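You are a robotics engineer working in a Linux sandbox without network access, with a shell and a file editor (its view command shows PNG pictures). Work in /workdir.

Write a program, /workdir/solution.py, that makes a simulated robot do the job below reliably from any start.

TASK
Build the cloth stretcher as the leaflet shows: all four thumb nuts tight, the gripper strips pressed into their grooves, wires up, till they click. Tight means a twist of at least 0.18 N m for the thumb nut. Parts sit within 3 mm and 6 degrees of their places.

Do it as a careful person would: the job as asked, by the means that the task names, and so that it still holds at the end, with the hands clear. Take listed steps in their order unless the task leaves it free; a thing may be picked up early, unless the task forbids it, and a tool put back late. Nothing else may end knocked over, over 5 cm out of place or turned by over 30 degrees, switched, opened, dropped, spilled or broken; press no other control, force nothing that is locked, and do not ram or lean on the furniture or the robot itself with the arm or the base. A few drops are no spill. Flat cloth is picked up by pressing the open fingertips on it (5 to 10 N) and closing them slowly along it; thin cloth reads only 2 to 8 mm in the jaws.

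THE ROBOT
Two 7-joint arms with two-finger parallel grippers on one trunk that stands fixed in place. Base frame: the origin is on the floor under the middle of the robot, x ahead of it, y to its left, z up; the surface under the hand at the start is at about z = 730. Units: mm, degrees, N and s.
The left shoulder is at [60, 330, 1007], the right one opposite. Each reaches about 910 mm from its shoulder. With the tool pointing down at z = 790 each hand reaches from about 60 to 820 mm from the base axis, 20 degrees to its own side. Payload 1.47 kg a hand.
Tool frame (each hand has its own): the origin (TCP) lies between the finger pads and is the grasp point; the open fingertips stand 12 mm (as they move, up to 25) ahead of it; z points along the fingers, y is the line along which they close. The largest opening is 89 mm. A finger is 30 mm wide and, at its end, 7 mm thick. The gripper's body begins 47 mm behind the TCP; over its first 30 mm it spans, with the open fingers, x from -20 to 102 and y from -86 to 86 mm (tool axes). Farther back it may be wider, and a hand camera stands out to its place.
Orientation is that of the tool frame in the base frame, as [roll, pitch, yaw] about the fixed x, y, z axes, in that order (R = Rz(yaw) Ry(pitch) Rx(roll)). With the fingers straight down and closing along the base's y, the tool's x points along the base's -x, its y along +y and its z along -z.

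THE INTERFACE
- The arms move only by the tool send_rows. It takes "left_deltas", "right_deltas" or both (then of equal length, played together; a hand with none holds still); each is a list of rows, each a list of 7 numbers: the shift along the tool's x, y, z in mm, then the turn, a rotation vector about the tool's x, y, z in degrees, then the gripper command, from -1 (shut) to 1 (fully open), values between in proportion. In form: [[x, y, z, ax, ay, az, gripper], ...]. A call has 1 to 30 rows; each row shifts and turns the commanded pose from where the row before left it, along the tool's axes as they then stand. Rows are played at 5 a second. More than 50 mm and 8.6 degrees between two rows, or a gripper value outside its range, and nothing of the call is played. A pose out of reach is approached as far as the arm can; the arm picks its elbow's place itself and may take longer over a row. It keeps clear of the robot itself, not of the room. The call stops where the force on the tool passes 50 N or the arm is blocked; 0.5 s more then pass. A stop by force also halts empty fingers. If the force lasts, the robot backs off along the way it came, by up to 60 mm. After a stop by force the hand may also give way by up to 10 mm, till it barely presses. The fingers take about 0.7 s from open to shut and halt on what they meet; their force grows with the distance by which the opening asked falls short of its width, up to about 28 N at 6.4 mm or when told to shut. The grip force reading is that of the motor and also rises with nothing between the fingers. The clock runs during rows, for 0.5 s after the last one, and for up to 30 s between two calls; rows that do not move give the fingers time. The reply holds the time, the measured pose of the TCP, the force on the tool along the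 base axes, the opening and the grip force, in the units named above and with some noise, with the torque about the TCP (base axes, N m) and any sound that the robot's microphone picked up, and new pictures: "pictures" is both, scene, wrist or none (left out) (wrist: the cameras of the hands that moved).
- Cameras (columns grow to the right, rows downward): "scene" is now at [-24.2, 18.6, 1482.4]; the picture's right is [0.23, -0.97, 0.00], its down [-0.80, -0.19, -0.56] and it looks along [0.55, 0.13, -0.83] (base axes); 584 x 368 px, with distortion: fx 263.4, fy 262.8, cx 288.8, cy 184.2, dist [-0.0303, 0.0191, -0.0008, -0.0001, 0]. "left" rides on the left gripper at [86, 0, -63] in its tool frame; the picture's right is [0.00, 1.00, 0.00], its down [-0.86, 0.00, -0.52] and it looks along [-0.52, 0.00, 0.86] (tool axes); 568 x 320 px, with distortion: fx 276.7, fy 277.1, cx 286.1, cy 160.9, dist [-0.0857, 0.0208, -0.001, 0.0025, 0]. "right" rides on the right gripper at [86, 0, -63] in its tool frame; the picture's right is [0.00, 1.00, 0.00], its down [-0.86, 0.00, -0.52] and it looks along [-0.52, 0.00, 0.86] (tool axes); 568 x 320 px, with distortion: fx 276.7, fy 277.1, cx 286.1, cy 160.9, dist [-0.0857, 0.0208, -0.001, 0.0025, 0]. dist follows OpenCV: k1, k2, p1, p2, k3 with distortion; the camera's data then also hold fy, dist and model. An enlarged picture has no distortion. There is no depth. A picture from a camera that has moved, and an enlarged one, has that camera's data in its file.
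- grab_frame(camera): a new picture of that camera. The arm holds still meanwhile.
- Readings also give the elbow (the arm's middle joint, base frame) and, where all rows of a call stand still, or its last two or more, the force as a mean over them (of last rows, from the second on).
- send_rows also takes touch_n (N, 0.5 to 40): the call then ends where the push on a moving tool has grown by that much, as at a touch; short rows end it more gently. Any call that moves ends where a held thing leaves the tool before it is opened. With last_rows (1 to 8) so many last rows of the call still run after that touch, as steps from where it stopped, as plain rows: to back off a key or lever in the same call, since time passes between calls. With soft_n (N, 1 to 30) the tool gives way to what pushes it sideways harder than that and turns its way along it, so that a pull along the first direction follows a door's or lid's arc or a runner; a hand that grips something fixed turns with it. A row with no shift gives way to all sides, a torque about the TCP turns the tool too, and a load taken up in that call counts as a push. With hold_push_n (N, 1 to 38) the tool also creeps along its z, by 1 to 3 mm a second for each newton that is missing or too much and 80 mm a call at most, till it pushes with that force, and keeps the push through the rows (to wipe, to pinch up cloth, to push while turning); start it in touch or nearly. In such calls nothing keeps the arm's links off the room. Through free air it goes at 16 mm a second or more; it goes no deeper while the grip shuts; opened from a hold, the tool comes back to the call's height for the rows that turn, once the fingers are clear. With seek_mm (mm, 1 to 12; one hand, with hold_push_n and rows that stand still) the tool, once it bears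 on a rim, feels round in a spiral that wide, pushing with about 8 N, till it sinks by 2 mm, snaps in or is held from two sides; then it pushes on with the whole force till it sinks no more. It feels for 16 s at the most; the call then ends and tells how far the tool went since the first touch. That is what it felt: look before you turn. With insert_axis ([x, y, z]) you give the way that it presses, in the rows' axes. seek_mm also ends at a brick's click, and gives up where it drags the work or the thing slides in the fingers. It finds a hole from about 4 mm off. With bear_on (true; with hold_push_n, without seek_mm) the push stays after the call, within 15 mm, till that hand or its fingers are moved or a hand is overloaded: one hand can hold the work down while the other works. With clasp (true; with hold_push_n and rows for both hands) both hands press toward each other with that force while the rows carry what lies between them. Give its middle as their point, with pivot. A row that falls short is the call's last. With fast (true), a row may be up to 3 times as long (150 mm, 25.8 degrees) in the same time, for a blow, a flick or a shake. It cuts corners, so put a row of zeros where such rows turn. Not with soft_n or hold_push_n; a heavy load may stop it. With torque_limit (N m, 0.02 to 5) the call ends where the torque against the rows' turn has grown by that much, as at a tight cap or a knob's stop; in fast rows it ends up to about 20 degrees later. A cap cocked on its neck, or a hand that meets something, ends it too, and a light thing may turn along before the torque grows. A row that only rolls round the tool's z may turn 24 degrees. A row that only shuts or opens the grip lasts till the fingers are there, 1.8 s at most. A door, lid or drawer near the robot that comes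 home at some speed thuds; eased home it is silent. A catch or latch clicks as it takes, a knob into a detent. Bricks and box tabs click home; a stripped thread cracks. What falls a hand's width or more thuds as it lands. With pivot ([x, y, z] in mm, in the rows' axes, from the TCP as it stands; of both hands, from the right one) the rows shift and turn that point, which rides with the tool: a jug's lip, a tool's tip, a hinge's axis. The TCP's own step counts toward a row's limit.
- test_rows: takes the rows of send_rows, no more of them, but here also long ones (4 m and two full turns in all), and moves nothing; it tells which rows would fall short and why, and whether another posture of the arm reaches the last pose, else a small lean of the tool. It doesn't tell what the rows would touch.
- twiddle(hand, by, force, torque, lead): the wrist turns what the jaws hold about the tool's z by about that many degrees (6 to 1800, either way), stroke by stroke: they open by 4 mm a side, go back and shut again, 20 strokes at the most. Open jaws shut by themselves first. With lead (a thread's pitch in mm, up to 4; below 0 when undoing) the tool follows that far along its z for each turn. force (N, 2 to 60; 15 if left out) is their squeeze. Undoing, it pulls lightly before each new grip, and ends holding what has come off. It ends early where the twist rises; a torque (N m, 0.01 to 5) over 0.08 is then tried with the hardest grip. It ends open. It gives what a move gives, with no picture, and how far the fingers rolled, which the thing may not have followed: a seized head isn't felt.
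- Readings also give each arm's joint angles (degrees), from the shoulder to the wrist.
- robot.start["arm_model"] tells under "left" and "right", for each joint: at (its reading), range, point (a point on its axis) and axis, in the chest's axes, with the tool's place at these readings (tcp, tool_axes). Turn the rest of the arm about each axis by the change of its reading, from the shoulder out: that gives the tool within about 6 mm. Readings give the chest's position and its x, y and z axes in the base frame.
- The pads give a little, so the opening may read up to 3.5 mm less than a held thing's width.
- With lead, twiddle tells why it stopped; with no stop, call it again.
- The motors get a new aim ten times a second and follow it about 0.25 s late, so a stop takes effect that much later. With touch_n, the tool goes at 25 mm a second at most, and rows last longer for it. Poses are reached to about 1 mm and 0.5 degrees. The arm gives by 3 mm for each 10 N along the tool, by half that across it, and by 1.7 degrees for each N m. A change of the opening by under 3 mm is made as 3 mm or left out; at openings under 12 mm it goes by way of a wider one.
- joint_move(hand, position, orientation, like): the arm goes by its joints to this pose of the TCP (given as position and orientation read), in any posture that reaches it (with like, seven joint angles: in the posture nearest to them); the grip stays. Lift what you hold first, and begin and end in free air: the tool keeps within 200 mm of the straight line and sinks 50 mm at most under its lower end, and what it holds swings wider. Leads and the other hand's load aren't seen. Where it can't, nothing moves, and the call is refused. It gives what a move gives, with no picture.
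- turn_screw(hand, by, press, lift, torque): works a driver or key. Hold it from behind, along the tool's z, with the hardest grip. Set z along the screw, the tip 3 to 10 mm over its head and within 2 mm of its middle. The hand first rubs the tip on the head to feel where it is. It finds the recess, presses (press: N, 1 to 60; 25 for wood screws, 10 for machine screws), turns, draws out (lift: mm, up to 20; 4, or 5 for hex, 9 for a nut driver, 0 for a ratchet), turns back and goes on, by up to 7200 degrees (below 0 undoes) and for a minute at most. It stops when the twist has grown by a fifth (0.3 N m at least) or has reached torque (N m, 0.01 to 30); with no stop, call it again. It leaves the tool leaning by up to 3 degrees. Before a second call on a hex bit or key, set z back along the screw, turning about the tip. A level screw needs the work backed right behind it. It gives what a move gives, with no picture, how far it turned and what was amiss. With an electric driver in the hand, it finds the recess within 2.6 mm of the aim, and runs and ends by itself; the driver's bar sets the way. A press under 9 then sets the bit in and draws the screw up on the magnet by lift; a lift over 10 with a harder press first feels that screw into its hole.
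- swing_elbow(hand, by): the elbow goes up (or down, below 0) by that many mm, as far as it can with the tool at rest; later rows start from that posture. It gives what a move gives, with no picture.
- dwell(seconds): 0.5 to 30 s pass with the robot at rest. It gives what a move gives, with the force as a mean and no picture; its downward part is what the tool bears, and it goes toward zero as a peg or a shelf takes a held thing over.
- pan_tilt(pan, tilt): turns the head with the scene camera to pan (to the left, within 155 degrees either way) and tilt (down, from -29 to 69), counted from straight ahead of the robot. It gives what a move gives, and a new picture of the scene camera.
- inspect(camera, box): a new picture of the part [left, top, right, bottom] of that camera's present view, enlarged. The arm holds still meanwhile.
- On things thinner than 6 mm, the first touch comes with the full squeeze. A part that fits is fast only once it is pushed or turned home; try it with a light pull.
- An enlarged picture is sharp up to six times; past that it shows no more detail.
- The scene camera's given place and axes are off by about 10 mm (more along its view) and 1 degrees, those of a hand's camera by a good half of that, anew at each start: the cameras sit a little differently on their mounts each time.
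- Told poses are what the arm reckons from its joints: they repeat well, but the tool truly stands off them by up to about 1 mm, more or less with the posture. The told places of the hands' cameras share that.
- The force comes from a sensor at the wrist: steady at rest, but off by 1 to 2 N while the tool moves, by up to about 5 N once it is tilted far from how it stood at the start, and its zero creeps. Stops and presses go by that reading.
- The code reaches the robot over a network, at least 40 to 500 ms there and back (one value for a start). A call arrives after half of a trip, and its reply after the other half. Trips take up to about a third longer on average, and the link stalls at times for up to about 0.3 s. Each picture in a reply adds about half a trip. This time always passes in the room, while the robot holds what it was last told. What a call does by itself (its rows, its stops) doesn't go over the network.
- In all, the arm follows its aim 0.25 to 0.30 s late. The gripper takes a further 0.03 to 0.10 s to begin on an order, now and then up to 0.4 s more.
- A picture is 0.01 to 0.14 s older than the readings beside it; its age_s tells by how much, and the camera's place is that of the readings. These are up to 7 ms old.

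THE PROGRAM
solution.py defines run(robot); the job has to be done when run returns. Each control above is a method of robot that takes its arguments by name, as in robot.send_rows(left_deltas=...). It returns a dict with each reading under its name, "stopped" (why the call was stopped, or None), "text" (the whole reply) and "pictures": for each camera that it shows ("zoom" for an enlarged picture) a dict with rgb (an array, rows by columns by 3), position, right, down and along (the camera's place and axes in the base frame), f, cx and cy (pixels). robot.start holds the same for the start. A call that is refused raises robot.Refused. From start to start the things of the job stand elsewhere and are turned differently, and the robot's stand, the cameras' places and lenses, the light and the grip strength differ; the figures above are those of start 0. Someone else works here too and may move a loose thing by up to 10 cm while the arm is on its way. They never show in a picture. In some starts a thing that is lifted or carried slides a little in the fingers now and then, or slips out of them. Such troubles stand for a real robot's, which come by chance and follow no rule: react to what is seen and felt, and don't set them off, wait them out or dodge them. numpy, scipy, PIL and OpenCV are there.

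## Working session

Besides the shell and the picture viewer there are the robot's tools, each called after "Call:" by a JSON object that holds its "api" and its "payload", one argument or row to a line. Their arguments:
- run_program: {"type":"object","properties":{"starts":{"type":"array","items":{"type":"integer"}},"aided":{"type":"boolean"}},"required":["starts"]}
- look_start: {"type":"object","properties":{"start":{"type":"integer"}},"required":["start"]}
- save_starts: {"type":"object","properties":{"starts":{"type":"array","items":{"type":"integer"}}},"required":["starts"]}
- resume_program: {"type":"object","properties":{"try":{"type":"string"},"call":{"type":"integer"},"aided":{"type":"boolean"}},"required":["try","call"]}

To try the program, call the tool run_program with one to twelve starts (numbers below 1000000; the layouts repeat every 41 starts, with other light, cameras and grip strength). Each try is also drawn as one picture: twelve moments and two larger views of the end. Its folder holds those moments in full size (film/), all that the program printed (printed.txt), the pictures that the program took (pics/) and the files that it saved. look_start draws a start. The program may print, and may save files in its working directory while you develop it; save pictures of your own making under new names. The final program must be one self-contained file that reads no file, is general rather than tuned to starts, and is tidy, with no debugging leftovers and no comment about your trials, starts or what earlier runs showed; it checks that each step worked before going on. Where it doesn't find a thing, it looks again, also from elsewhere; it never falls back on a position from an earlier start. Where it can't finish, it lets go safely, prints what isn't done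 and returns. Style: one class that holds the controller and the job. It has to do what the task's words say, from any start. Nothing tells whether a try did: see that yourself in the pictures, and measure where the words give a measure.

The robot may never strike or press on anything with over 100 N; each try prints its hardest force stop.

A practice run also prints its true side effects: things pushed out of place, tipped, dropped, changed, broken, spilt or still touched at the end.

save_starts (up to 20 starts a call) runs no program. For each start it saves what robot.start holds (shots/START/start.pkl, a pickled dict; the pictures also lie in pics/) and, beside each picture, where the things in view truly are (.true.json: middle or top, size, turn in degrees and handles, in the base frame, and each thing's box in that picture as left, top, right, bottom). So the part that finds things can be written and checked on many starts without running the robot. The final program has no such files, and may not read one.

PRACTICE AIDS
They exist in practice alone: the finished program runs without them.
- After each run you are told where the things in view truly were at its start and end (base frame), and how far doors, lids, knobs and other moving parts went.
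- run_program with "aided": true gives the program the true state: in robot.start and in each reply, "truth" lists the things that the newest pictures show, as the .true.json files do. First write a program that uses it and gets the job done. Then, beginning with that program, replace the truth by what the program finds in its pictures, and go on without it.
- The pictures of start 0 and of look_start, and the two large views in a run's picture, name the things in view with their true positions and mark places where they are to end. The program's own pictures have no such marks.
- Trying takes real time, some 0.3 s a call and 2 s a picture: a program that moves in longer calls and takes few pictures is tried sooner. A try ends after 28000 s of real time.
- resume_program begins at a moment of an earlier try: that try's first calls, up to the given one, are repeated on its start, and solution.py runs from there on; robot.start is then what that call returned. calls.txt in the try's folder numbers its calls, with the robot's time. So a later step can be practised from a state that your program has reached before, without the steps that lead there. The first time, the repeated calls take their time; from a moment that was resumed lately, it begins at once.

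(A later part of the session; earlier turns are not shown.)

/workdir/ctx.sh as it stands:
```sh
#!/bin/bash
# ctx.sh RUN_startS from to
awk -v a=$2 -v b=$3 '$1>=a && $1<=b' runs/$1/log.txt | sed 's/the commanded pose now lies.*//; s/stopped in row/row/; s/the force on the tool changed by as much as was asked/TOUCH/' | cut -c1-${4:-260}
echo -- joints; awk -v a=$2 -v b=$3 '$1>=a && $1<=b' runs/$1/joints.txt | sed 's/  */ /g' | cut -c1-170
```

```bash
cd /workdir; python3 sd.py 034 430
```

```text
034_start41 
  141 DROP brace [-0.1 0.11 127.31] 157id(762,-257,730 t0 c.99 s.94) 161id(667,-357,730 t0 c.00 s.91) 161SW f 182id(561,140,799 t17 c.00 s.97) take aT 201id(403,63,738 t0 c.98 s.99) take OK 
  388 DROP nut [-100.5 -99.04 145.09] 404id(426,-20,752 t180 c.90 s.97) take aT 425id(524,-43,750 t88 c.98 s.96) take T:the_fingers_did_not_close_well_on 448id(534,-45,751 t89 c.91 s.93) take T:the_fingers_did_not_close_well_on 472id(704,-299,738 t0 c.95 s.94) take OK 
  518 T:the nut is no longer where 
  662 T:the fingers did not close well 
  687 T:the fingers did not close well 
  716 T:the fingers did not close well 
  744 T:the fingers did not close well
034_start42 
  286 DROP cross rail [-100.08 -1.24 131.67] OK 
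  388 TROUBLE the nut slipped out of the fingers 404id(309,-165,738 t0 c.85 s.95) 412id(309,-165,738 t0 c.90 s.86) take OK 
  486 DROP nut [99.14 100.32 132.86] 502id(582,159,752 t180 c.86 s.94) take aT 524id(351,126,749 t91 c.78 s.96) take T:the_fingers_did_not_close_well_on T:the_left_hand_does_not_reach_its 566id(353,-552,736 t6 c.99 s.84) 571id(285,-413,738 t0 c.93 s.87) 576id(286,-273,738 t0 c.91 s.77) 581id(285,-413,738 t0 c.93 s.95) take aT 611id(356,133,750 t90 c.82 s.95) take T:the_fingers_did_not_close_well_on 634id(335,84,752 t180 c.90 s
  727 T:no nut lies where one was 
  771 T:the fingers met something beside the
034_start46 
  111 TROUBLE the cheek slipped out of the fingers 130id(653,-243,738 t0 c.99 s.91) take OK 
  274 DROP cross rail [101.9 22.28 144.51] 290id(787,45,761 t148 c.97 s.91) 298id(789,43,762 t148 c.96 s.95) ROLL take T:the_fingers_did_not_close_well_on 326id(809,40,756 t180 c.00 s.90) ROLL DRAG aT 335id(812,59,756 t180 c.99 s.90) ROLL DRAG aT 344id(813,77,756 t180 c.00 s.85) ROLL DRAG aT 353id(815,95,756 t180 c.99 s.85) ROLL DRAG aT 362id(817,111,756 t180 c.99 s.85) T:there_is_no_way_to_take_the 378id(817,111,755 t180 c.00
  766 TROUBLE the strip slipped out of the fingers 782id(565,-236,749 t10 c.96 s.80) take OK 
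  895 DROP strip [102.69 -111.52 133.21] 907SW f 925id(464,-22,737 t86 c.52 s.49) f 944id(717,-119,755 t0 c.86 s.91) DRAG aF 948id(717,-119,755 t0 c.86 s.91) DRAG aF T:there_is_no_way_to_take_the 960SW f 978id(434,21,737 t90 c.45 s.50) f 997id(717,-119,755 t0 c.87 s.94) DRAG aF 1005id(832,-492,729 t0 c.00 s.86) take OK 
  1049 T:there is no way to take 
  1098 T:there is no way to take 
  1147 T:there is no way to take 
  1196 T:there is no way to take 
  1248 T:there is no way to take
034_start49 
  252 T:the side rail is no longer 
  277 DROP side rail [-0.39 -99.45 136.42] 297id(213,295,741 t130 c.75 s.59) 301id(617,-305,730 t0 c.97 s.89) 305id(707,-322,730 t0 c.99 s.89) 309id(503,-462,737 t49 c.97 s.89) 309SW f 328id(410,-91,831 t3 c.99 s.98) take aT 350id(371,317,738 t0 c.98 s.99) take OK 
  472 DROP nut [-100.83 -100.18 131.72] OK 
  584 DROP nut [-101.65 100.38 218.54] 603id(225,-173,733 t59 c.53 s.68) T:no_nut_lies_where_one_was_seen 619id(223,-166,732 t52 c.65 s.68) T:no_nut_lies_where_one_was_seen 638id(224,-171,732 t57 c.52 s.62) T:no_nut_lies_where_one_was_seen 654id(212,-228,746 t88 c.78 s.72) T:no_nut_lies_where_one_was_seen 674id(220,-222,738 t7 c.99 s.83) 678id(220,-224,740 t3 c.99 s.78) 678SW f 698id(346,88,833 t10 c.90 s.92) take aT 718id(302
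  850 T:the fingers did not close well 
  975 DROP strip [25.57 -244.38 132.61] 991id(463,-325,746 t90 c.97 s.86) ROLL take aT 1024id(253,139,738 t0 c.93 s.89) take OK
034_start51 
  144 DROP brace [3.57 69.12 140.24] 160id(631,-465,729 t0 c.00 s.84) 167id(802,-310,730 t8 c.00 s.78) 171id(541,-483,729 t0 c.00 s.93) 171SW f 190id(619,68,797 t75 c.00 s.95) ROLL take aT 219id(451,-10,737 t0 c.97 s.91) take OK 
  361 DROP cross rail [98.98 -0.71 144.55] 377id(631,-465,729 t0 c.00 s.86) 384id(542,-483,732 t4 c.00 s.91) 388id(802,-311,729 t0 c.00 s.74) 388SW f 410id(661,60,808 t158 c.97 s.86) ROLL take aT 438id(526,-352,756 t90 c.87 s.82) ROLL take aT 472id(529,239,738 t0 c.99 s.78) take OK 
  734 DROP nut [100.05 100.01 144.03] 746SW f 764id(706,122,839 t34 c.92 s.89) take T:the_nut_is_no_longer_where_it 782SW f 800id(707,122,839 t33 c.91 s.89) take T:the_nut_is_no_longer_where_it 815SW f 833id(706,122,839 t34 c.91 s.86) take aT 855id(576,-132,737 t0 c.92 s.93) take OK 
  1015 DROP strip [34.29 42.2 157.1 ] OK 
  1066 T:the strip does not click 
  1088 T:the strip does not sit in 
  1131 T:the strip does not click 
  1153 T:the strip does not sit in
034_start54 
  88 T:no nut lies where one was 
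  272 DROP brace [-0.87 -0.88 140.37] 288id(594,-378,731 t0 c.00 s.84) 288SW f 306id(654,160,824 t90 c.00 s.98) ROLL take 
  314 TROUBLE the brace slipped out of the fingers 330id(595,-378,731 t0 c.00 s.84) 330SW f 348id(660,178,824 t90 c.00 s.99) ROLL take T:the_brace_is_no_longer_where_it FORCE 
  368 TROUBLE the brace slipped out of the fingers 384id(497,293,746 t90 c.98 s.94) ROLL take aT 417id(505,240,739 t0 c.98 s.88) take OK 
  475 DROP cross rail [-29.73 73.85 144.93] 491id(478,20,743 t96 c.50 s.52) 491SW f 513id(594,251,816 t11 c.99 s.96) 517id(452,51,737 t56 c.79 s.47) T:no_nut_lies_where_one_was_seen 533id(396,76,748 t104 c.78 s.43) 533SW f 555id(594,251,817 t11 c.99 s.94) 559id(408,83,745 t78 c.74 s.46) T:no_nut_lies_where_one_was_seen 578id(470,173,735 t81 c.52 s.59) 578SW f 596id(594,251,816 t11 c.00 s.93) 601id(470,194,744 t84 c.59 s.46) T:
  738 DROP side rail [1.82 -99.88 121.42] OK 
  758 T:no nut lies where one was 
  782 T:no nut lies where one was 
  1014 DROP nut [-16.29 -18.65 144.31] 1029SW f 1046id(585,115,770 t74 c.97 s.76) . . . . f 1118id(585,115,770 t74 c.95 s.74) . . . . f 1184id(964,752,741 t93 c.94 s.57) 1192id(691,-309,739 t0 c.97 s.92) take aT 1213id(628,-10,739 t0 c.93 s.86) take OK 
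  1266 T:no nut lies where one was 
  1282 T:no nut lies where one was
034_start55 
  141 DROP brace [4.11 67.52 140.66] 153SW f 171id(514,106,812 t110 c.00 s.96) ROLL take T:the_brace_is_no_longer_where_it 209id(610,317,746 t90 c.99 s.99) ROLL take T:the_fingers_met_something_beside_the_brace 234id(595,379,746 t90 c.99 s.99) ROLL take aT 266id(477,-236,738 t0 c.98 s.00) take OK 
  466 DROP nut [-35.09 16.3 146.93] 479SW f 497id(491,59,756 t0 c.88 s.94) DRAG aT 506id(478,46,756 t0 c.89 s.95) take OK 
  574 DROP nut [95.91 -162.19 143.69] 591id(610,-135,739 t0 c.89 s.97) 596id(610,-137,739 t0 c.95 s.94) take aT 617id(477,-134,738 t0 c.92 s.93) take OK 
  674 DROP nut [11.93 -117.67 146.09] 690id(532,-103,738 t0 c.90 s.95) DRAG aT 699id(520,-116,740 t5 c.92 s.94) take OK 
  760 DROP nut [100.79 -99.89 119.74] 776id(615,-134,738 t0 c.89 s.97) take aT 794id(476,-136,738 t0 c.94 s.94) take OK 
  1037 DROP strip [113.55 -105.95 133.09] 1056id(631,-90,755 t7 c.00 s.00) 1060id(632,-91,755 t6 c.00 s.98) take aT 1079id(353,-59,738 t0 c.00 s.97) take OK
034_start56 
  110 DROP cheek [0.07 -99.61 29.79] OK 
  230 DROP cross rail [-56.33 23.55 144.82] 246id(720,-274,730 t0 c.00 s.94) 246SW f 269id(478,134,807 t9 c.99 s.99) take aT 287id(551,365,738 t0 c.92 s.89) take T:the_fingers_did_not_close_well_on 313id(625,356,738 t0 c.96 s.96) take OK 
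  381 TROUBLE the side rail slipped out of the fingers 397id(385,445,738 t0 c.99 s.97) take OK 
  437 DROP nut [-1.2 -297.06 144.36] 453id(487,-243,752 t180 c.95 s.96) take aT 475id(475,-105,738 t0 c.95 s.93) 486id(476,-106,738 t0 c.94 s.95) take OK 
  655 DROP nut [-101.9 98.71 157.18] 674id(303,-7,739 t92 c.76 s.59) T:no_nut_lies_where_one_was_seen 691id(306,-12,739 t63 c.77 s.62) T:no_nut_lies_where_one_was_seen 707id(327,-26,740 t92 c.78 s.71) T:no_nut_lies_where_one_was_seen 723id(313,45,740 t85 c.55 s.52) T:no_nut_lies_where_one_was_seen 739id(305,-15,739 t89 c.77 s.67) T:no_nut_lies_where_one_was_seen 751SW . . . . . . . . . . . 916id(313,46,738 t88 c.67 s.66) T:no_
034_start58 
  152 DROP brace [3.61 67.6 141.17] 168id(776,-342,738 t0 c.90 s.91) 168SW f 187id(668,98,809 t106 c.00 s.92) ROLL take aT 220id(503,-12,738 t0 c.97 s.90) take OK 
  314 DROP cross rail [155.86 119.2 215.8 ] 331id(478,-350,739 t3 c.92 s.91) 331SW . . . . . . . . . . . 489id(479,-351,739 t3 c.92 s.90) 489SW . . . . . . . . . . . T:no_loose_cross_rail_is_in_sight 648id(478,-351,738 t0 c.92 s.91) 648SW . . . . . . . . . . . 807id(478,-351,738 t0 c.92 s.96) 807SW . . . . . . . . . . . T:no_loose_cross_rail_is_in_sight 970id(479,-351,739 t2 c.93 s.91) 970SW . . . . . . . . . . . 1124SW . . . 
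034_start60 
  117 DROP cheek [17.4 -45.76 155.07] 136id(542,317,758 t90 c.58 s.44) 141id(611,-508,730 t0 c.99 s.88) 141SW f 163id(679,-68,765 t90 c.99 s.91) . . . . . . . . . . 297id(825,133,743 t66 c.57 s.80) 301id(861,127,738 t90 c.75 s.59) T:no_strip_lies_where_one_was_seen 317id(611,-508,730 t0 c.00 s.89) 317SW f 339id(679,-68,765 t90 c.99 s.90) 347id(678,-68,765 t90 c.97 s.79) ROLL take aT 383id(503,-11,738 t0 c.81 s.91) take OK 
  637 DROP nut [-47.94 -191.47 144.97] 656id(567,-221,750 t89 c.96 s.94) take T:the_fingers_did_not_close_well_on 682id(577,-222,750 t89 c.96 s.92) take T:the_fingers_did_not_close_well_on 709id(600,-450,738 t0 c.94 s.95) take OK 
  823 DROP nut [102.97 -162.33 144.97] 842id(706,-185,753 t180 c.94 s.93) 846id(706,-186,753 t180 c.94 s.95) take T:the_nut_is_no_longer_where_it 867id(649,-164,753 t180 c.95 s.95) 871id(648,-164,752 t180 c.94 s.96) take aT 892id(546,193,749 t90 c.78 s.91) take aT 909id(556,170,738 t0 c.89 s.88) take OK 
  956 T:the fingers did not close well 
  979 T:the fingers did not close well 
  1007 T:the fingers did not close well
```

```bash
cd /workdir && ./ctx.sh 034_start60 656 690 200 | grep -v "seated\|UNWIND\|stock" | head -24; ./ctx.sh 034_start41 425 460 200 | grep -v "seated\|UNWIND\|stock" | head -14; ls runs/034_start60/pics | awk -F_ '$1>655 && $1<668' | grep png; ls runs/034_start41/pics | awk -F_ '$1>424 && $1<436' | grep png; grep -n "take nut" runs/034_*/log.txt | grep -v "180\.  *0\. *0\.\|0\.  *\]" | head -0
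```

```text
656 t1149 identify {kind=nut pose=[ 566.89 -220.96  749.83   -4.7  -124.87 -127.  ] tint=0.96} {share=0.94 count=145} tilt 89.06
656 t1149 ASIDE nut
656 t1149 way_down cpu 0.36
656 t1149 take nut left {tool=[  2.11  35.18   6.65  90.29  85.02 -57.58] cost=5.24} 40.00 6.46 [0. 0. 0.]
663 t1161 TROUBLE the fingers did not close well on the nut
678 t1172 room cpu 0.13
678 t1172 ADD nut cpu 282.33 real 1211.19
682 t1186 identify {kind=nut pose=[ 576.64 -221.96  749.88   -6.32 -124.27 -127.34] tint=0.96} {share=0.92 count=166} tilt 88.66
682 t1186 ASIDE nut
682 t1186 way_down cpu 0.42
682 t1186 take nut left {tool=[  2.63  35.2    6.89  91.32  84.74 -57.8 ] cost=5.24} 40.00 8.99 [0. 0. 0.]
689 t1198 TROUBLE the fingers did not close well on the nut
-- joints
657 left [ 8.7 64.2 55.3 70.8 -37.8 49.2 -33.7] 1108.1 [728.22 -45.84 835.43 -16.98 -16.96 -45.03] 114 [ 0.64 -0.32]
666 left [-95. -35.1 31.3 134.3 18.1 77.2 -17.7] 1271.8 [ 330. 55. 1019.98 0. 0. -0. ] 108 [ 0.96 -0. ]
679 left [ 26.1 45.2 34.1 85.3 -63.6 43.7 75. ] 1182.0 [712.41 -47.75 856.78 16.52 -25.96 32.23] 88 [0.4 0.32]
681 left [ 20.2 60.9 55.3 66.4 -60.2 64.5 -78. ] 1123.2 [ 723.55 -48.64 857.64 6.23 -14.08 -105.28] 111 [0.74 0.12]
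683 left [ 9. 67.6 58.6 66.3 -41.9 52.6 -33.9] 1093.1 [735.99 -45.33 835.57 -17.33 -16.61 -46.21] 114 [ 0.66 -0.32]
425 t643 identify {kind=nut pose=[523.62 -42.74 750.3   14.25 117.88 123.05] tint=0.98} {share=0.96 count=144} tilt 87.62
425 t643 ASIDE nut
425 t643 way_down cpu 0.57
425 t643 take nut right {tool=[  0.35  31.     8.29  70.54 -71.35  67.67] cost=3.60} 40.00 4.56 [0. 0. 0.]
432 t666 TROUBLE the fingers did not close well on the nut
444 t671 room cpu 0.27
444 t671 ADD nut cpu 107.40 real 659.46
448 t684 identify {kind=nut pose=[534.22 -44.91 750.88 -88.76   8.74 -12.93] tint=0.91} {share=0.93 count=206} tilt 88.94
448 t684 ASIDE nut
448 t684 way_down cpu 0.67
448 t684 take nut left {tool=[  1.38 -30.84   7.57 -68.15 -71.27 -66.9 ] cost=3.60} 40.00 4.57 [0. 0. 0.]
455 t708 TROUBLE the fingers did not close well on the nut
-- joints
426 right [ 18.1 24.7 15.7 107.8 -8.6 48.5 -38.7] 1251.9 [550.31 32.29 836.63 0. 0. 44.58] 28 [ 0.75 -0. ]
658_left.png
659_zoom.png
660_zoom.png
661_zoom.png
665_left.png
666_zoom.png
667_zoom.png
429_left.png
```

```bash
cd /workdir; ls; wc src/*.py; cat ed.py; cat src/00_head.py src/10_class.py
```

```text
__pycache__
build.py
cal.pkl
core.py
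ctx.sh
dev.py
devjob.py
e1.py
e10.py
e11.py
e12.py
e13.py
e14.py
e15.py
e2.py
e3.py
e4.py
e5.py
e6.py
e7.py
e8.py
e9.py
ed.py
exp1.py
exp2.py
g1.py
g2.py
g3.py
g4.py
ins.py
kin0.py
lg.sh
mo1.pkl
mo2.pkl
mont.py
o1.py
o2.py
off.py
ol.py
pics
q.py
runs
sd.py
shots
show.py
show2.py
sm.py
sol_main.py
sol_stress.py
solution.py
sq.py
src
start0
t1.py
t10.py
t11.py
t12.py
t13.py
t14.py
t15.py
t16.py
t17.py
t18.py
t19.py
t2.py
t20.py
t21.py
t22.py
t23.py
t24.py
t25.py
t26.py
t27.py
t28.py
t29.py
t3.py
t30.py
t31.py
t4.py
t5.py
t6.py
t7.py
t8.py
t9.py
truth.py
v
vis0.py
   375   2681  18142 src/00_head.py
   280   1663  14332 src/10_class.py
   217   1587  13978 src/20_see.py
   490   3923  33239 src/30_find.py
   342   2702  21742 src/40_pick.py
   248   1801  14768 src/50_build.py
    51    349   3317 src/60_fasten.py
    77    306   3295 src/70_run.py
  2080  15012 122813 total
def sub(f,a,b,n=1):
    s=open(f).read();assert a in s,(f,a);open(f,'w').write(s.replace(a,b,n))
def cut(f,a,b,new):
    s=open(f).read();i=s.index(a);j=s.index(b,i) if b else len(s);open(f,'w').write(s[:i]+new+s[j:])
H,C,S,F,P,B,N,R=['/workdir/src/'+x+'.py' for x in ('00_head','10_class','20_see','30_find','40_pick','50_build','60_fasten','70_run')]
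"""Builds the cloth stretcher: cheeks, brace, cross rails, side rails, thumb nuts, gripper strips.

Lengths are in mm, angles in degrees, poses are 4 x 4 matrices. A part's own frame has its origin in the
middle of its underside, x along its length and z up.
"""
import collections
import contextlib
import functools
import itertools
from types import SimpleNamespace as Record

import cv2
import numpy as np
from scipy.spatial.transform import Rotation

HANDS = ('left', 'right')
OTHER = {'left': 'right', 'right': 'left'}
SIDE = {'left': 1, 'right': -1}
UP = np.array([0., 0., 1.])
Spot = collections.namedtuple('Spot', 'pose match aloft', defaults=(1., False))
Plan = collections.namedtuple('Plan', 'hand grasp opening cost askew', defaults=(0., 0., np.eye(4)))


# ---------------------------------------------------------------- geometry

def shift(x=0., y=0., z=0.):
    pose = np.eye(4)
    pose[:3, 3] = x, y, z
    return pose


def turn(x=0., y=0., z=0.):
    pose = np.eye(4)
    pose[:3, :3] = cv2.Rodrigues(np.radians([x, y, z], dtype=float))[0]
    return pose


def frame(axes, origin):
    pose = np.eye(4)
    pose[:3, :3], pose[:3, 3] = axes, origin
    return pose


def inverse(pose):
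    return frame(pose[:3, :3].T, -pose[:3, :3].T @ pose[:3, 3])


def apply(pose, points):
    return np.asarray(points, float) @ pose[:3, :3].T + pose[:3, 3]


def rotation_of(pose):
    return np.degrees(Rotation.from_matrix(pose[:3, :3]).as_rotvec())


def heading(vector):
    return float(np.degrees(np.arctan2(vector[1], vector[0])))


def wrap(angle, period=360):
    return (angle + period / 2) % period - period / 2


def norm(vector):
    return float(np.linalg.norm(vector))


def unit(vector):
    return vector / np.maximum(np.linalg.norm(vector, axis=-1, keepdims=True), 1e-9)


def ramp(value, zero, one):
    return np.clip((value - zero) / (one - zero), 0, 1)


def angle_between(a, b):
    return float(np.degrees(np.arccos(np.clip(unit(a) @ unit(b), -1, 1))))


def swing(a, b):
    """The smallest turn that takes direction a to direction b."""
    return turn(*unit(np.cross(a, b)) * angle_between(a, b))


def apart(a, b):
    """Distance and angle between two poses."""
    return norm(a[:3, 3] - b[:3, 3]), norm(rotation_of(inverse(a) @ b))


def nudged(pose, step):
    """The pose shifted and turned about its own origin, along its parent's axes."""
    return frame(turn(*step[3:])[:3, :3] @ pose[:3, :3], pose[:3, 3] + step[:3])


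def blend(a, b, share):
    return nudged(a, share * np.r_[b[:3, 3] - a[:3, 3], rotation_of(b @ inverse(a))])


def boxes(*spans):
    """Boxes from (x0, x1, y0, y1, z0, z1), as an array of lower and upper corners."""
    return np.sort(np.array(spans, float).reshape(-1, 3, 2), axis=2).transpose(0, 2, 1)


def inside(points, spans):
    return ((points[:, None] > spans[:, 0]) & (points[:, None] < spans[:, 1])).all(2).any(1)


def placed(*posed_boxes):
    """Middles, axes and half sizes of the boxes of several (pose, boxes) pairs."""
    return (np.concatenate([apply(pose, b.mean(1)) for pose, b in posed_boxes]),
            np.concatenate([np.broadcast_to(pose[:3, :3], (len(b), 3, 3)) for pose, b in posed_boxes]),
            np.concatenate([(b[:, 1] - b[:, 0]) / 2 for _, b in posed_boxes]))


def lowest(pose, spans):
    middle, axes, half = placed((pose, spans))
    return float((middle[:, 2] - (abs(axes[:, 2]) * half).sum(1)).min())


def corners(part):
    """The corners of a loose part's outer box."""
    return apply(part.pose, list(itertools.product(*zip(part.shape.bulk.min((0, 1)), part.shape.bulk.max((0, 1))))))


def gap(first, second, far=60.):
    """The least separation between two sets of placed boxes; below 0 where they overlap."""
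    (ca, ra, ha), (cb, rb, hb) = first, second
    ea, eb = (np.einsum('nij,nj->ni', abs(r), h) for r, h in ((ra, ha), (rb, hb)))
    i, j = np.nonzero((abs(ca[:, None] - cb) - ea[:, None] - eb).max(2) < far)
    if not len(i):
        return far
    a, b = ra[i].transpose(0, 2, 1), rb[j].transpose(0, 2, 1)
    axes = np.concatenate([a, b, unit(np.cross(a[:, :, None], b[:, None]).reshape(-1, 9, 3))], axis=1)
    span = (abs(axes @ ra[i]) @ ha[i, :, None] + abs(axes @ rb[j]) @ hb[j, :, None])[..., 0]
    free = abs(axes @ (cb[j] - ca[i])[..., None])[..., 0] - span
    return min(far, float(np.where(span > 1e-3, free, -1e3).max(1).min()))


def hidden(points, eye, solids):
    """Which points lie behind one of the placed boxes, seen from the eye."""
    middle, axes, half = solids
    start = np.einsum('bi,bij->bj', eye - middle, axes)
    ray = (points - eye) @ axes
    ray = np.where(abs(ray) < 1e-6, 1e-6, ray)
    half = (half - .2)[:, None]
    low, high = (-half - start[:, None]) / ray, (half - start[:, None]) / ray
    enter, leave = np.minimum(low, high).max(2), np.maximum(low, high).min(2)
    return ((enter < leave) & (enter < 1) & (leave > 0)).any(0)


# ---------------------------------------------------------------- the kit and the gripper

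def make_shape(size, colour, solid, rings=(), posts=(), round_body=False):
    """A part's model: boxes, rings (x, z, radius, facing, rim) and upright posts (x, z0, z1, radius)."""
    points, tangents = [np.zeros((0, 3))], [np.zeros((0, 3))]
    for box, axis in itertools.product([] if round_body else solid, range(3)):
        u, v = (axis + 1) % 3, (axis + 2) % 3
        length = box[1, axis] - box[0, axis]
        count = int(np.clip(length / 2, 3, 10 + length / 9))
        for a, b in itertools.product(box[:, u], box[:, v]):
            line = np.zeros((count, 3))
            line[:, axis], line[:, u], line[:, v] = box[0, axis] + length * (np.arange(count) + .5) / count, a, b
            line = line[sum(inside(line + du * np.eye(3)[u] + dv * np.eye(3)[v], solid) for du in (-.05, .05) for dv in (-.05, .05)) == 1]
            points.append(line)
            tangents.append(np.tile(np.eye(3)[axis], (len(line), 1)))
    bulk = solid
    if posts and not round_body:
        bulk = np.concatenate([solid, boxes(*[(x - r, x + r, -r, r, z0, z1) for x, z0, z1, r in posts])])
    if round_body:
        bulk = boxes((-size[0] / 2, size[0] / 2, -size[1] / 2, size[1] / 2, 0, size[2]))
    filling = np.random.default_rng(0).uniform(solid.min((0, 1)), solid.max((0, 1)), (250, 3))
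    return Record(size=np.array(size, float), colour=colour, solid=solid, bulk=bulk, rings=rings, posts=posts, filling=filling[inside(filling, solid)],
                  points=np.concatenate(points), tangents=np.concatenate(tangents), middle=np.array([0, 0, size[2] / 2]))


def rail_boxes(lap_low, lap_high):
    return boxes((-81.5, 81.5, -18, 18, 0, 13), (-81.5, 81.5, 8.5, 18, 13, 18), (-81.5, 81.5, -18, -8.5, 13, 18),
                 *[(s * 70.6, s * 81.5, -8.5, 8.5, 13, 18) for s in (-1, 1)],
                 *[(s * 81.5, s * 118, -18, 18, lap_low, lap_high) for s in (-1, 1)])


def holes(low, high):
    return [(x, z, 3.45, facing, False) for x in (-100, 100) for z, facing in ((low, -1), (high, 1))]


SHAPES = {
    'base': make_shape((260, 260, 18), 'pale', boxes(
        (-130, 130, -130, 130, 0, 8), (-130, 130, -90.5, 90.5, 8, 18),
        *[(-130, 130, s * 109.5, s * 130, 8, 18) for s in (-1, 1)],
        *[(s * 115.5, s * 130, t * 90.5, t * 109.5, 8, 18) for s in (-1, 1) for t in (-1, 1)])),
    'cheek': make_shape((230, 18, 70), 'brown', boxes(
        (-115, 115, -9, 9, 0, 28.5), *[(s * 8.5, s * 115, -9, 9, 28.5, 70) for s in (-1, 1)]),
        rings=[(x, 100, 2.3, 1, False) for x in (-100, 100)], posts=[(x, 70, 100, 3) for x in (-100, 100)]),
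    'brace': make_shape((250, 16, 36), 'pale', boxes(
        (-125, 125, -8, 8, 18.2, 36), (-90.5, 90.5, -8, 8, 0, 18.2), *[(s * 109.8, s * 125, -8, 8, 0, 18.2) for s in (-1, 1)])),
    'cross rail': make_shape((236, 36, 18), 'pale', rail_boxes(0, 9), rings=holes(0, 9)),
    'side rail': make_shape((236, 36, 18), 'brown', rail_boxes(9, 18), rings=holes(9, 18)),
    'nut': make_shape((26, 26, 14), 'black', boxes(
        (-8.3, 8.3, -8.3, 8.3, 4, 13), (-11, 11, -4.5, 4.5, 4, 13), (-4.5, 4.5, -11, 11, 4, 13), (-6, 6, -6, 6, 1, 4)),
        rings=[(0, 13.8, 12.3, 1, True), (0, 3.3, 12.3, -1, True), (0, 0, 9.2, -1, True), (0, 13.2, 3.3, 1, False), (0, .8, 3.3, -1, False)],
        posts=[(0, 3, 14, 12.8)], round_body=True),
    'strip': make_shape((140, 16, 13), 'grey', boxes((-70, 70, -8, 8, 0, 13))),
    'mat': make_shape((350, 900, 8), 'blue', boxes((-175, 175, -450, 450, 0, 8))),
}
LOOK_ALIKES = {'pale': ('pale', 'grey'), 'brown': ('brown',), 'black': ('black',), 'grey': ('grey', 'black')}
TABLE_TOP, STANDS = boxes((-205, 400, -900, 590, -50, 200)), (-178, -232)
CHEEK_STANDS = boxes(*[(x - 13, x + 13, y + s * 9.5, y + s * 16, 8, 20) for x in (-80, 80) for y in STANDS for s in (-1, 1)])

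# The leaflet in a frame at the middle of its foot: its bulk, and spots on it with and without a drawing.
LEAFLET = boxes(*[(.53 * z - 4, 195, -214, 214, z, z + 34) for z in range(0, 270, 34)])
DRAWN = apply(turn(y=28), [(0, y, z) for z, row in ((222, (151, 51, -50, -150)), (134, (151, 51, -50)), (52, (100, -100))) for y in row])
BLANK = apply(turn(y=28), [(0, y, z) for z, row in ((222, (100, 0, -100)), (180, (151, 51, -50)), (134, (100, 0, -150)),
                                                    (52, (170, 30, -40, -160))) for y in row])

# The leaflet's steps: each kind of part with its places in the base's frame, whose x runs along the slots.
PLACES = {
    'cheek': [shift(0, y, 8) for y in (100, -100)],
    'brace': [shift(0, 0, 18.7) @ turn(z=90)],
    'cross rail': [shift(x, 0, 78) @ turn(z=90) for x in (100, -100)],
    'side rail': [shift(0, y, 78) for y in (100, -100)],
    'nut': [shift(x, y, 96) for x in (100, -100) for y in (100, -100)],
    'strip': [shift(x, 0, 90.5) @ turn(z=90) for x in (100, -100)] + [shift(0, y, 90.5) for y in (100, -100)],
}
SEARCH_ORDER = 'cheek', 'side rail', 'cross rail', 'brace', 'strip', 'nut'
FINISHED = boxes((-130, 130, -130, 130, 0, 18), (-118, 118, -118, 118, 18, 110))

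# How each kind is held: spots along it and heights of the fingertips over its underside. How it goes in: its slope, and as heights
# over its place, where it enters, meets the rim that sets its ends, is levelled and may be let go. Last, the kinds that take it.
HOLDS = {kind: Record(spots=spots, heights=heights, slope=slope, depth=depth, rim=rim, level=level, home=home, seats=seats)
         for kind, spots, heights, slope, (depth, rim, level, home), seats in (
    ('cheek', (-26, 26, -55, 55), (35,), 1.6, (10, 10, 4.5, 2.5), ()),
    ('brace', (0, -28, 28, -55, 55), (15, 10, 22), 1.6, (60, 18, 12.5, 2.5), ('cheek',)),
    ('cross rail', (0, -25, 25, -55, 55), (3, 6, 9), 1.6, (30, 30, 21, 2.5), ('cheek',)),
    ('side rail', (0, -25, 25, -55, 55), (3, 6, 9), 1.6, (21, 21, 4.5, 2.5), ('cheek',)),
    ('nut', (0,), (2.5, 4.5, 7, 10), 0, (12, 12, 12, 9), ('side rail',)),
    ('strip', (0, -20, 20, -40, 40), (7, 3), .9, (5.5, 5.5, 4.5, 3.6), ('cross rail', 'side rail')))}

THREAD_PITCH, TIGHT, HARDEST_PRESS = 1., .3, 36.
WIRY = .016
OPEN = 89.
WRIST_BACK, WRIST_OUT = 247., 76.
UPPER_ARM, FOREARM, FOREARM_KINK = 297.7, 351.2, 12.75
REST_JOINTS = [-55, -15, 0, 125, 0, 70, 0]
GIVE = np.array([.15, .15, .3, 1.7, 1.7, 1.7])
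FINGERS_DOWN = turn(x=180)
SIGHT_LINES = [UP] + [(turn(z=bearing) @ turn(y=tilt))[:3, 2] for tilt in (14, 28, 42) for bearing in range(0, 360, 45)]


def elbow_for(wrist):
    """Where the raised elbow is for a wrist; both from the shoulder."""
    along = unit(wrist)
    out = min((UPPER_ARM ** 2 - FOREARM ** 2 + wrist @ wrist) / (2 * norm(wrist)), UPPER_ARM)
    return out * along + unit(UP - along[2] * along) * np.sqrt(max(UPPER_ARM ** 2 - out ** 2, 0))


def limb(start, end):
    """The pose and box of an arm's link between two points."""
    return shift(*start) @ swing(UP + 1e-6, end - start), boxes((-45, 45, -45, 45, 0, norm(end - start)))


def fingertip(width):
    """How far the fingertips stand ahead of the TCP at this opening."""
    return float(np.sqrt(54.7 ** 2 - (width / 2 - 9) ** 2)) - 29.8


def gripper_boxes(width):
    """Two boxes for the fingers' ends, then the rest of the hand with its camera and the wrist."""
    inner, tip = width / 2, fingertip(width)
    spans = [(-16, 16, s * inner, s * (inner + 7), tip - 42, tip) for s in (-1, 1)]
    for s in (-1, 1):
        spans += [(-10, 10, s * inner, s * (inner + 14), tip - 42, tip - 8),
                  (-15, 15, s * min(inner, 14), s * (inner + 20), -47, tip - 34),
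                  (-8, 8, s * 20, s * (55 + .36 * width), -88, tip - 52)]
    return boxes(*spans, (-28, 28, -53, 53, -90, -46), (-40, 40, -53, 53, -160, -90), (-58, -30, -18, 18, -120, -80),
                 (30, 114, -22, 22, -125, -58), (-60, 60, -60, 60, -300, -160))


def outline(shape, eye):
    """Points and tangents of the edges that may show from the eye, in the part's frame."""
    points, tangents = [shape.points], [shape.tangents]
    for x, z, radius, facing, rim in shape.rings:
        angles = np.linspace(0, 2 * np.pi, 40 if rim else 14, endpoint=False)
        out = np.c_[np.cos(angles), np.sin(angles), 0 * angles]
        ring = radius * out + (x, 0, z)
        seen = ((eye[2] - z) * facing > 0) | (rim & (((eye - ring) * out).sum(1) > 0))
        points.append(ring[seen])
        tangents.append(np.cross(UP, out)[seen])
    for x, low, high, radius in shape.posts:
        sight = eye - (x, 0, (low + high) / 2)
        if norm(sight[:2]) > max(1.5 * radius, .2 * abs(sight[2])):
            out = unit(sight * (1, 1, 0))
            back = radius / norm(sight[:2])
            for s in (-1, 1):
                side = back * out + s * np.sqrt(1 - back ** 2) * np.cross(UP, out)
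< truncated lines 397-468 >
...2, int(reach / step) + 3)
    line = pixels[:, None] + offsets[:, None] * normals[:, None]
    aside = (normals[:, ::-1] * (1, -1))[:, None] * 1.2 * 1.5 ** level
    profile = sum(sample(view.cache[level], line + k * aside) for k in (-1, 0, 1)) / 3
    slope = np.linalg.norm(profile[:, 2:] - profile[:, :-2], axis=2)
    before, middle, after = slope[:, :-2], slope[:, 1:-1], slope[:, 2:]
    peak = (middle >= before) & (middle > after)
    fine = .5 * (before - after) / np.minimum(before - 2 * middle + after, -1e-9)
    return offsets[2:-2] + step * np.where(peak, fine, 0), peak * middle / (np.linalg.norm(profile[:, 2:-2], axis=2) + 70), step


class Trouble(Exception):
    """A step did not work out; the job looks again and retries."""


class StretcherJob:

    def __init__(self, robot):
        self.robot = robot
        self.reading = dict(robot.start)
        self.shoulder = {hand: np.array(robot.start['chest position']) + np.array(robot.start['arm_model'][hand]['point'][1])
                         for hand in HANDS}
        self.grip = {hand: 1. for hand in HANDS}
        self.held = {hand: None for hand in HANDS}
        self.aim = {hand: self.tool(hand) for hand in HANDS}
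        self.unloaded = {hand: self.wrench(hand) for hand in HANDS}
        self.told_mount = {'scene': np.eye(4)}
        self.mount = {camera: Record(pose=np.eye(4), kind='error') for camera in (*HANDS, 'scene')}
        self.white = {}
        self.base = self.mat = None
        self.parts = []
        self.fixtures = []
        self.mirages = []
        self.setbacks = []
        self.dead_ends = []
        self.vain_searches = 0
        self.scene_pose = None
        self.table = 730.
        self.parked = {hand: placed(*self.whole_arm(hand, self.rest_pose(hand), 25)) for hand in HANDS}

    # ------------------------------------------------------------ readings and rows

    def call(self, control, **arguments):
        try:
            reply = getattr(self.robot, control)(**arguments)
        except self.robot.Refused as refusal:
            raise Trouble(f'{control} was refused: {refusal}')
        self.reading.update(reply)
        if 'hand' in arguments:
            self.aim[arguments['hand']] = self.tool(arguments['hand'])
        return reply

    def tool(self, hand):
        axes = Rotation.from_euler('xyz', self.reading[hand + '_orientation'], degrees=True).as_matrix()
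        return frame(axes, self.reading[hand + '_position'])

    def width(self, hand):
        return self.reading[hand + '_grip_width']

    def wrench(self, hand):
        return np.r_[self.reading[hand + '_ft_force'], self.reading[hand + '_torque']]

    def load(self, hand):
        """Force and torque on the tool beyond those it last had in free air."""
        return self.wrench(hand) - self.unloaded[hand]

    def still(self, hand, count=1):
        return [[0.] * 6 + [self.grip[hand]]] * count

    def rows(self, hand, path, pace, ease=True):
        """Rows along a list of poses, with at most pace (mm, degrees) in each."""
        marks = np.r_[0, np.cumsum([max(np.divide(apart(a, b), pace)) + 1e-9 for a, b in zip(path, path[1:])])]
        count = int(np.ceil(marks[-1] + (1 if ease and marks[-1] > .5 else 0)))
        steps = np.ones(count)
        if ease and count > 2:
            steps[[0, -1]] = .5
        rows, last = [], path[0]
        for mark in np.cumsum(steps) / steps.sum() * marks[-1]:
            k = min(np.searchsorted(marks, mark), len(path) - 1)
            pose = blend(path[k - 1], path[k], (mark - marks[k - 1]) / (marks[k] - marks[k - 1]))
            step = inverse(last) @ pose
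            rows.append([*step[:3, 3].tolist(), *rotation_of(step).tolist(), self.grip[hand]])
            last = pose
        return rows

    def send(self, hand, rows, **options):
        for first in range(0, len(rows), 30):
            reply = self.call('send_rows', **{hand + '_deltas': rows[first:first + 30]}, **options)
            self.follow(hand, rows[first:first + 30], reply['stopped'], options.get('fast'))
            if reply['stopped']:
                break
        self.check_load(hand)
        return reply

    def follow(self, hand, rows, stopped, in_air):
        """Keeps track of the commanded pose, which the arm meets only roughly and leaves under a load."""
        if in_air and not stopped:
            self.unloaded[hand] = self.wrench(hand)
        felt, poses = nudged(self.tool(hand), -GIVE * self.load(hand)), [self.aim[hand]]
        for row in rows:
            start, end = poses[-1], poses[-1] @ shift(*row[:3]) @ turn(*row[3:6])
            poses += [blend(start, end, share) for share in ((.25, .5, .75, 1) if stopped else (1,))]
        told = min(poses, key=lambda pose: norm((pose - felt)[:3, 3])) if stopped else poses[-1]
        shares = ramp(np.array(apart(told, felt)), np.array([.7, .35]), np.array([1.5, .75]))
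        self.aim[hand] = blend(told, felt, np.repeat(.3 + .7 * shares, 3))

    def line(self, hand, goal, pace=(25, 6), **options):
        """A straight move; returns the reply."""
        return self.send(hand, self.rows(hand, [self.aim[hand], goal], pace) + self.still(hand), **options)

    def set_jaws(self, hand, width):
        self.grip[hand] = float(np.clip(2 * width / OPEN - 1, -1, 1))
        return self.send(hand, self.still(hand))

    # ------------------------------------------------------------ reach and clearance

    def polar(self, hand, pose):
        """Radius and bearing from the shoulder, height, lean (two numbers) and the wrist's twist."""
        out = pose[:3, 3] - self.shoulder[hand]
        local = turn(z=-heading(out)) @ pose
        lean = swing(-UP, local[:3, 2])
        return np.r_[norm(out[:2]), heading(out), pose[2, 3], rotation_of(lean)[:2], heading((inverse(lean) @ local)[:3, 0])]

    def from_polar(self, hand, polar):
        radius, bearing, height, lean_x, lean_y, twist = polar
        return (shift(*self.shoulder[hand][:2], height) @ turn(z=bearing) @ shift(radius)
                @ turn(lean_x, lean_y) @ turn(z=twist) @ FINGERS_DOWN)

    def wrist(self, hand, pose):
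        """Where the wrist is, from the shoulder."""
        along = pose[:3, 2]
        out = pose[:3, 3] - WRIST_BACK * along - self.shoulder[hand]
        bent = unit(out * (1, 1, 0)) + .5 * UP
        return out - WRIST_OUT * unit(bent - along * (bent @ along))

    def wrist_bend(self, hand, pose):
        """How far the tool is bent down and sideways from the forearm, as sines, with the elbow up."""
        wrist = self.wrist(hand, pose)
        forearm = wrist - elbow_for(wrist)
        level = unit(wrist * (1, 1, 0))
        slope = np.arctan2(forearm[2], forearm @ level) - np.radians(FOREARM_KINK)
        return pose[:3, 2] @ (np.sin(slope) * level - np.cos(slope) * UP), pose[:3, 2] @ (-level[1], level[0], 0)

    def strain(self, hand, pose, twist_limit=150):
        """0 for an easy pose, rising to 1 at the limits of the arm, infinite beyond. Poses that have failed cost more."""
        extension, twist = norm(self.wrist(hand, pose)), abs(self.polar(hand, pose)[5])
        ahead = pose[0, 3] - WRIST_BACK * pose[0, 2]
        shares = (extension - 590) / 52, (215 - extension) / 65, (twist - twist_limit + 40) / 40, (230 - ahead) / 90
        if max(shares) > 1:
            return np.inf
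        down, sideways = self.wrist_bend(hand, pose)
        failures = sum(other == hand and (np.array(apart(pose, failed)) < (70, 10)).all() for other, failed in self.dead_ends)
        return sum(max(share, 0) ** 2 for share in shares) + ramp(down, .3, 0) * (.5 + 4 * abs(sideways)) + 2.5 * failures

    def pose_of(self, part, tools=None):
        """Where a part is in the robot's frame; it may be loose, in a hand or on the base."""
        if part.carrier in HANDS:
            return (tools[part.carrier] if tools else self.tool(part.carrier)) @ part.pose
        return self.base.pose @ part.pose if part.carrier == 'base' else part.pose

    def obstacles(self, without=(), extra=()):
        things = [(self.pose_of(part), part.shape.bulk + (0 if part.sure else np.array([[-2], [2]]))) for part in self.parts
                  if part.carrier not in HANDS and not any(part is other for other in without)]
        floor = boxes((-2000, 2000, -2000, 2000, self.table - 100, self.table))
        return placed((np.eye(4), floor), *things, *extra, *[(f.pose, f.boxes) for f in self.fixtures])

    def elbow(self, hand, pose):
        if pose is None:
            return np.array(self.reading[hand + '_elbow'])
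        return self.shoulder[hand] + elbow_for(self.wrist(hand, pose))

    def arm(self, hand, pose=None, room=0.):
        """The hand, the forearm and the load as (pose, boxes) pairs, with room around them; as they stand if no pose is given."""
        elbow, pose, load = self.elbow(hand, pose), self.tool(hand) if pose is None else pose, self.held[hand]
        limbs = [(pose, gripper_boxes(self.width(hand))), limb(pose[:3, 3] - WRIST_BACK * pose[:3, 2], elbow)]
        limbs += [(pose @ load.pose, load.shape.bulk)] if load else []
        return [(where, spans + [[-room], [room]]) for where, spans in limbs]

    def whole_arm(self, hand, pose=None, room=0.):
        """The same with the upper arm and the column under the shoulder."""
        shoulder = self.shoulder[hand]
        limbs = limb(shoulder, self.elbow(hand, pose)), limb(shoulder, shoulder - 260 * UP)
        return self.arm(hand, pose, room) + [(where, spans + [[-room - 15], [room + 15]]) for where, spans in limbs]

    def clearance(self, hand, pose, obstacles):
        """How far the arm and its load keep from the obstacles."""
        return gap(placed(*self.arm(hand, pose)), obstacles)

    # ------------------------------------------------------------ travel

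    def within_reach(self, hand, polar):
        """The polar pose drawn in or pushed out till the arm reaches it."""
        polar = polar.copy()
        for _ in range(60):
            extension = norm(self.wrist(hand, self.from_polar(hand, polar)))
            if 160 < extension < 640:
                break
            polar[0] += -3 if extension > 400 else 3
        return polar

    def route(self, hand, start, goal):
        """Legs of a free path: straight over if possible, else up, across and down."""
        obstacles = self.obstacles(extra=self.whole_arm(OTHER[hand], room=10))
        a, b = self.polar(hand, start), self.polar(hand, goal)
        last_joint = SIDE[hand] * self.reading[hand + '_joint angles'][6]
        a[5] = last_joint + wrap(a[5] - last_joint)
        ends = [self.clearance(hand, pose, obstacles) for pose in (start, goal)]
        best = None
        higher, lower = max(a[2], b[2]), min(a[2], b[2])
        for height in (None, *np.arange(higher, self.table + 420, 25), *np.arange(higher - 25, lower, -25)):
            corners = [a, b] if height is None else [a, np.r_[a[:2], height, a[3:]], np.r_[b[:2], height, b[3:]], b]
            legs = []
            for p, q in zip(corners, corners[1:]):
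                count = int(np.ceil(max(np.abs(q - p) / (15, 1.5, 15, 4, 4, 6))))
                if count:
                    legs.append([self.from_polar(hand, self.within_reach(hand, p + (q - p) * k / count)) for k in range(count + 1)])
            if not legs:
                return [[start, goal]]
            legs[0][0], legs[-1][-1] = start, goal
            worst = 0
            for pose in itertools.chain(*legs):
                wanted = min(22, *[end - 2 + .15 * norm(pose[:3, 3] - p[:3, 3]) for end, p in zip(ends, (start, goal))])
                worst = max(worst, wanted - self.clearance(hand, pose, obstacles))
            if worst <= 0:
                return legs
            if best is None or worst < best[0] - 1:
                best = worst, legs
        return best[1] if best[0] < 14 else None

    def travel(self, hand, goal, optional=False):
        """Takes the hand to a pose through free air. Toward an optional goal it goes as far as it gets."""
        if goal is None:
            raise Trouble(f'the {hand} hand has no free place to go')
        for attempt in range(1 if optional else 4):
            if attempt == 2 or self.wound_up(hand, goal):
                self.unwind(hand)
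            legs = self.route(hand, self.aim[hand], goal)
            if legs:
                rows = [row for leg in legs for row in self.rows(hand, leg, (45, 14) if self.held[hand] else (65, 20))]
                stopped = self.send(hand, rows + self.still(hand), fast=True)['stopped']
                if (np.array(apart(self.tool(hand), goal)) < (2.5, 1.2)).all():
                    return
                if stopped and 'force' in stopped:
                    self.give_up(hand, goal, f'the {hand} hand met something on its way')
        if not optional:
            self.give_up(hand, goal, f'the {hand} hand does not reach its goal')

    def give_up(self, hand, pose, why):
        self.dead_ends.append((hand, pose))
        raise Trouble(why)

    def check_load(self, hand):
        part = self.held[hand]
        if part and self.width(hand) < part.grasp.width - 6:
            self.held[hand] = None
            self.parts = [other for other in self.parts if other is not part]
            raise Trouble(f'the {part.kind} slipped out of the fingers')

    def wound_up(self, hand, goal):
        """Whether the arm has twisted toward its joints' ends, or carries its elbow too far aside for this goal."""
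        joints = np.array(self.reading[hand + '_joint angles'])
        straight = self.wrist_bend(hand, goal)[0] < .35
        return abs(joints[[0, 2, 4]]).max() > 140 or self.elbow_aside(hand) > (70 if straight else 220)

    def elbow_aside(self, hand):
        return norm(self.elbow(hand, None) - self.elbow(hand, self.tool(hand)))

    def rest_pose(self, hand):
        return self.from_polar(hand, (330, 55 * SIDE[hand], self.table + 290, 0, 0, 0))

    def park(self, hand):
        if apart(self.tool(hand), self.rest_pose(hand))[0] > 10:
            self.travel(hand, self.rest_pose(hand))
            if self.elbow_aside(hand) > 70:
                self.unwind(hand)

    def unwind(self, hand):
        """Brings the arm from any posture to its rest, elbow up; a flipped wrist gets there by way of a stretched one."""
        def by_joints(pose):
            angles = Rotation.from_matrix(pose[:3, :3]).as_euler('xyz', degrees=True)
            with contextlib.suppress(Trouble):
                return self.call('joint_move', hand=hand, position=pose[:3, 3].tolist(), orientation=angles.tolist(), like=REST_JOINTS)

        self.back_off(hand, shift(z=max(0, self.table + 290 - self.tool(hand)[2, 3])) @ self.tool(hand), (45, 8))
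        for bearing in (10, -20, 40):
            if by_joints(self.rest_pose(hand)):
                break
            by_joints(self.from_polar(hand, (600, bearing * SIDE[hand], self.table + 420, 0, -80, 0)))
        self.send(hand, self.still(hand))
```

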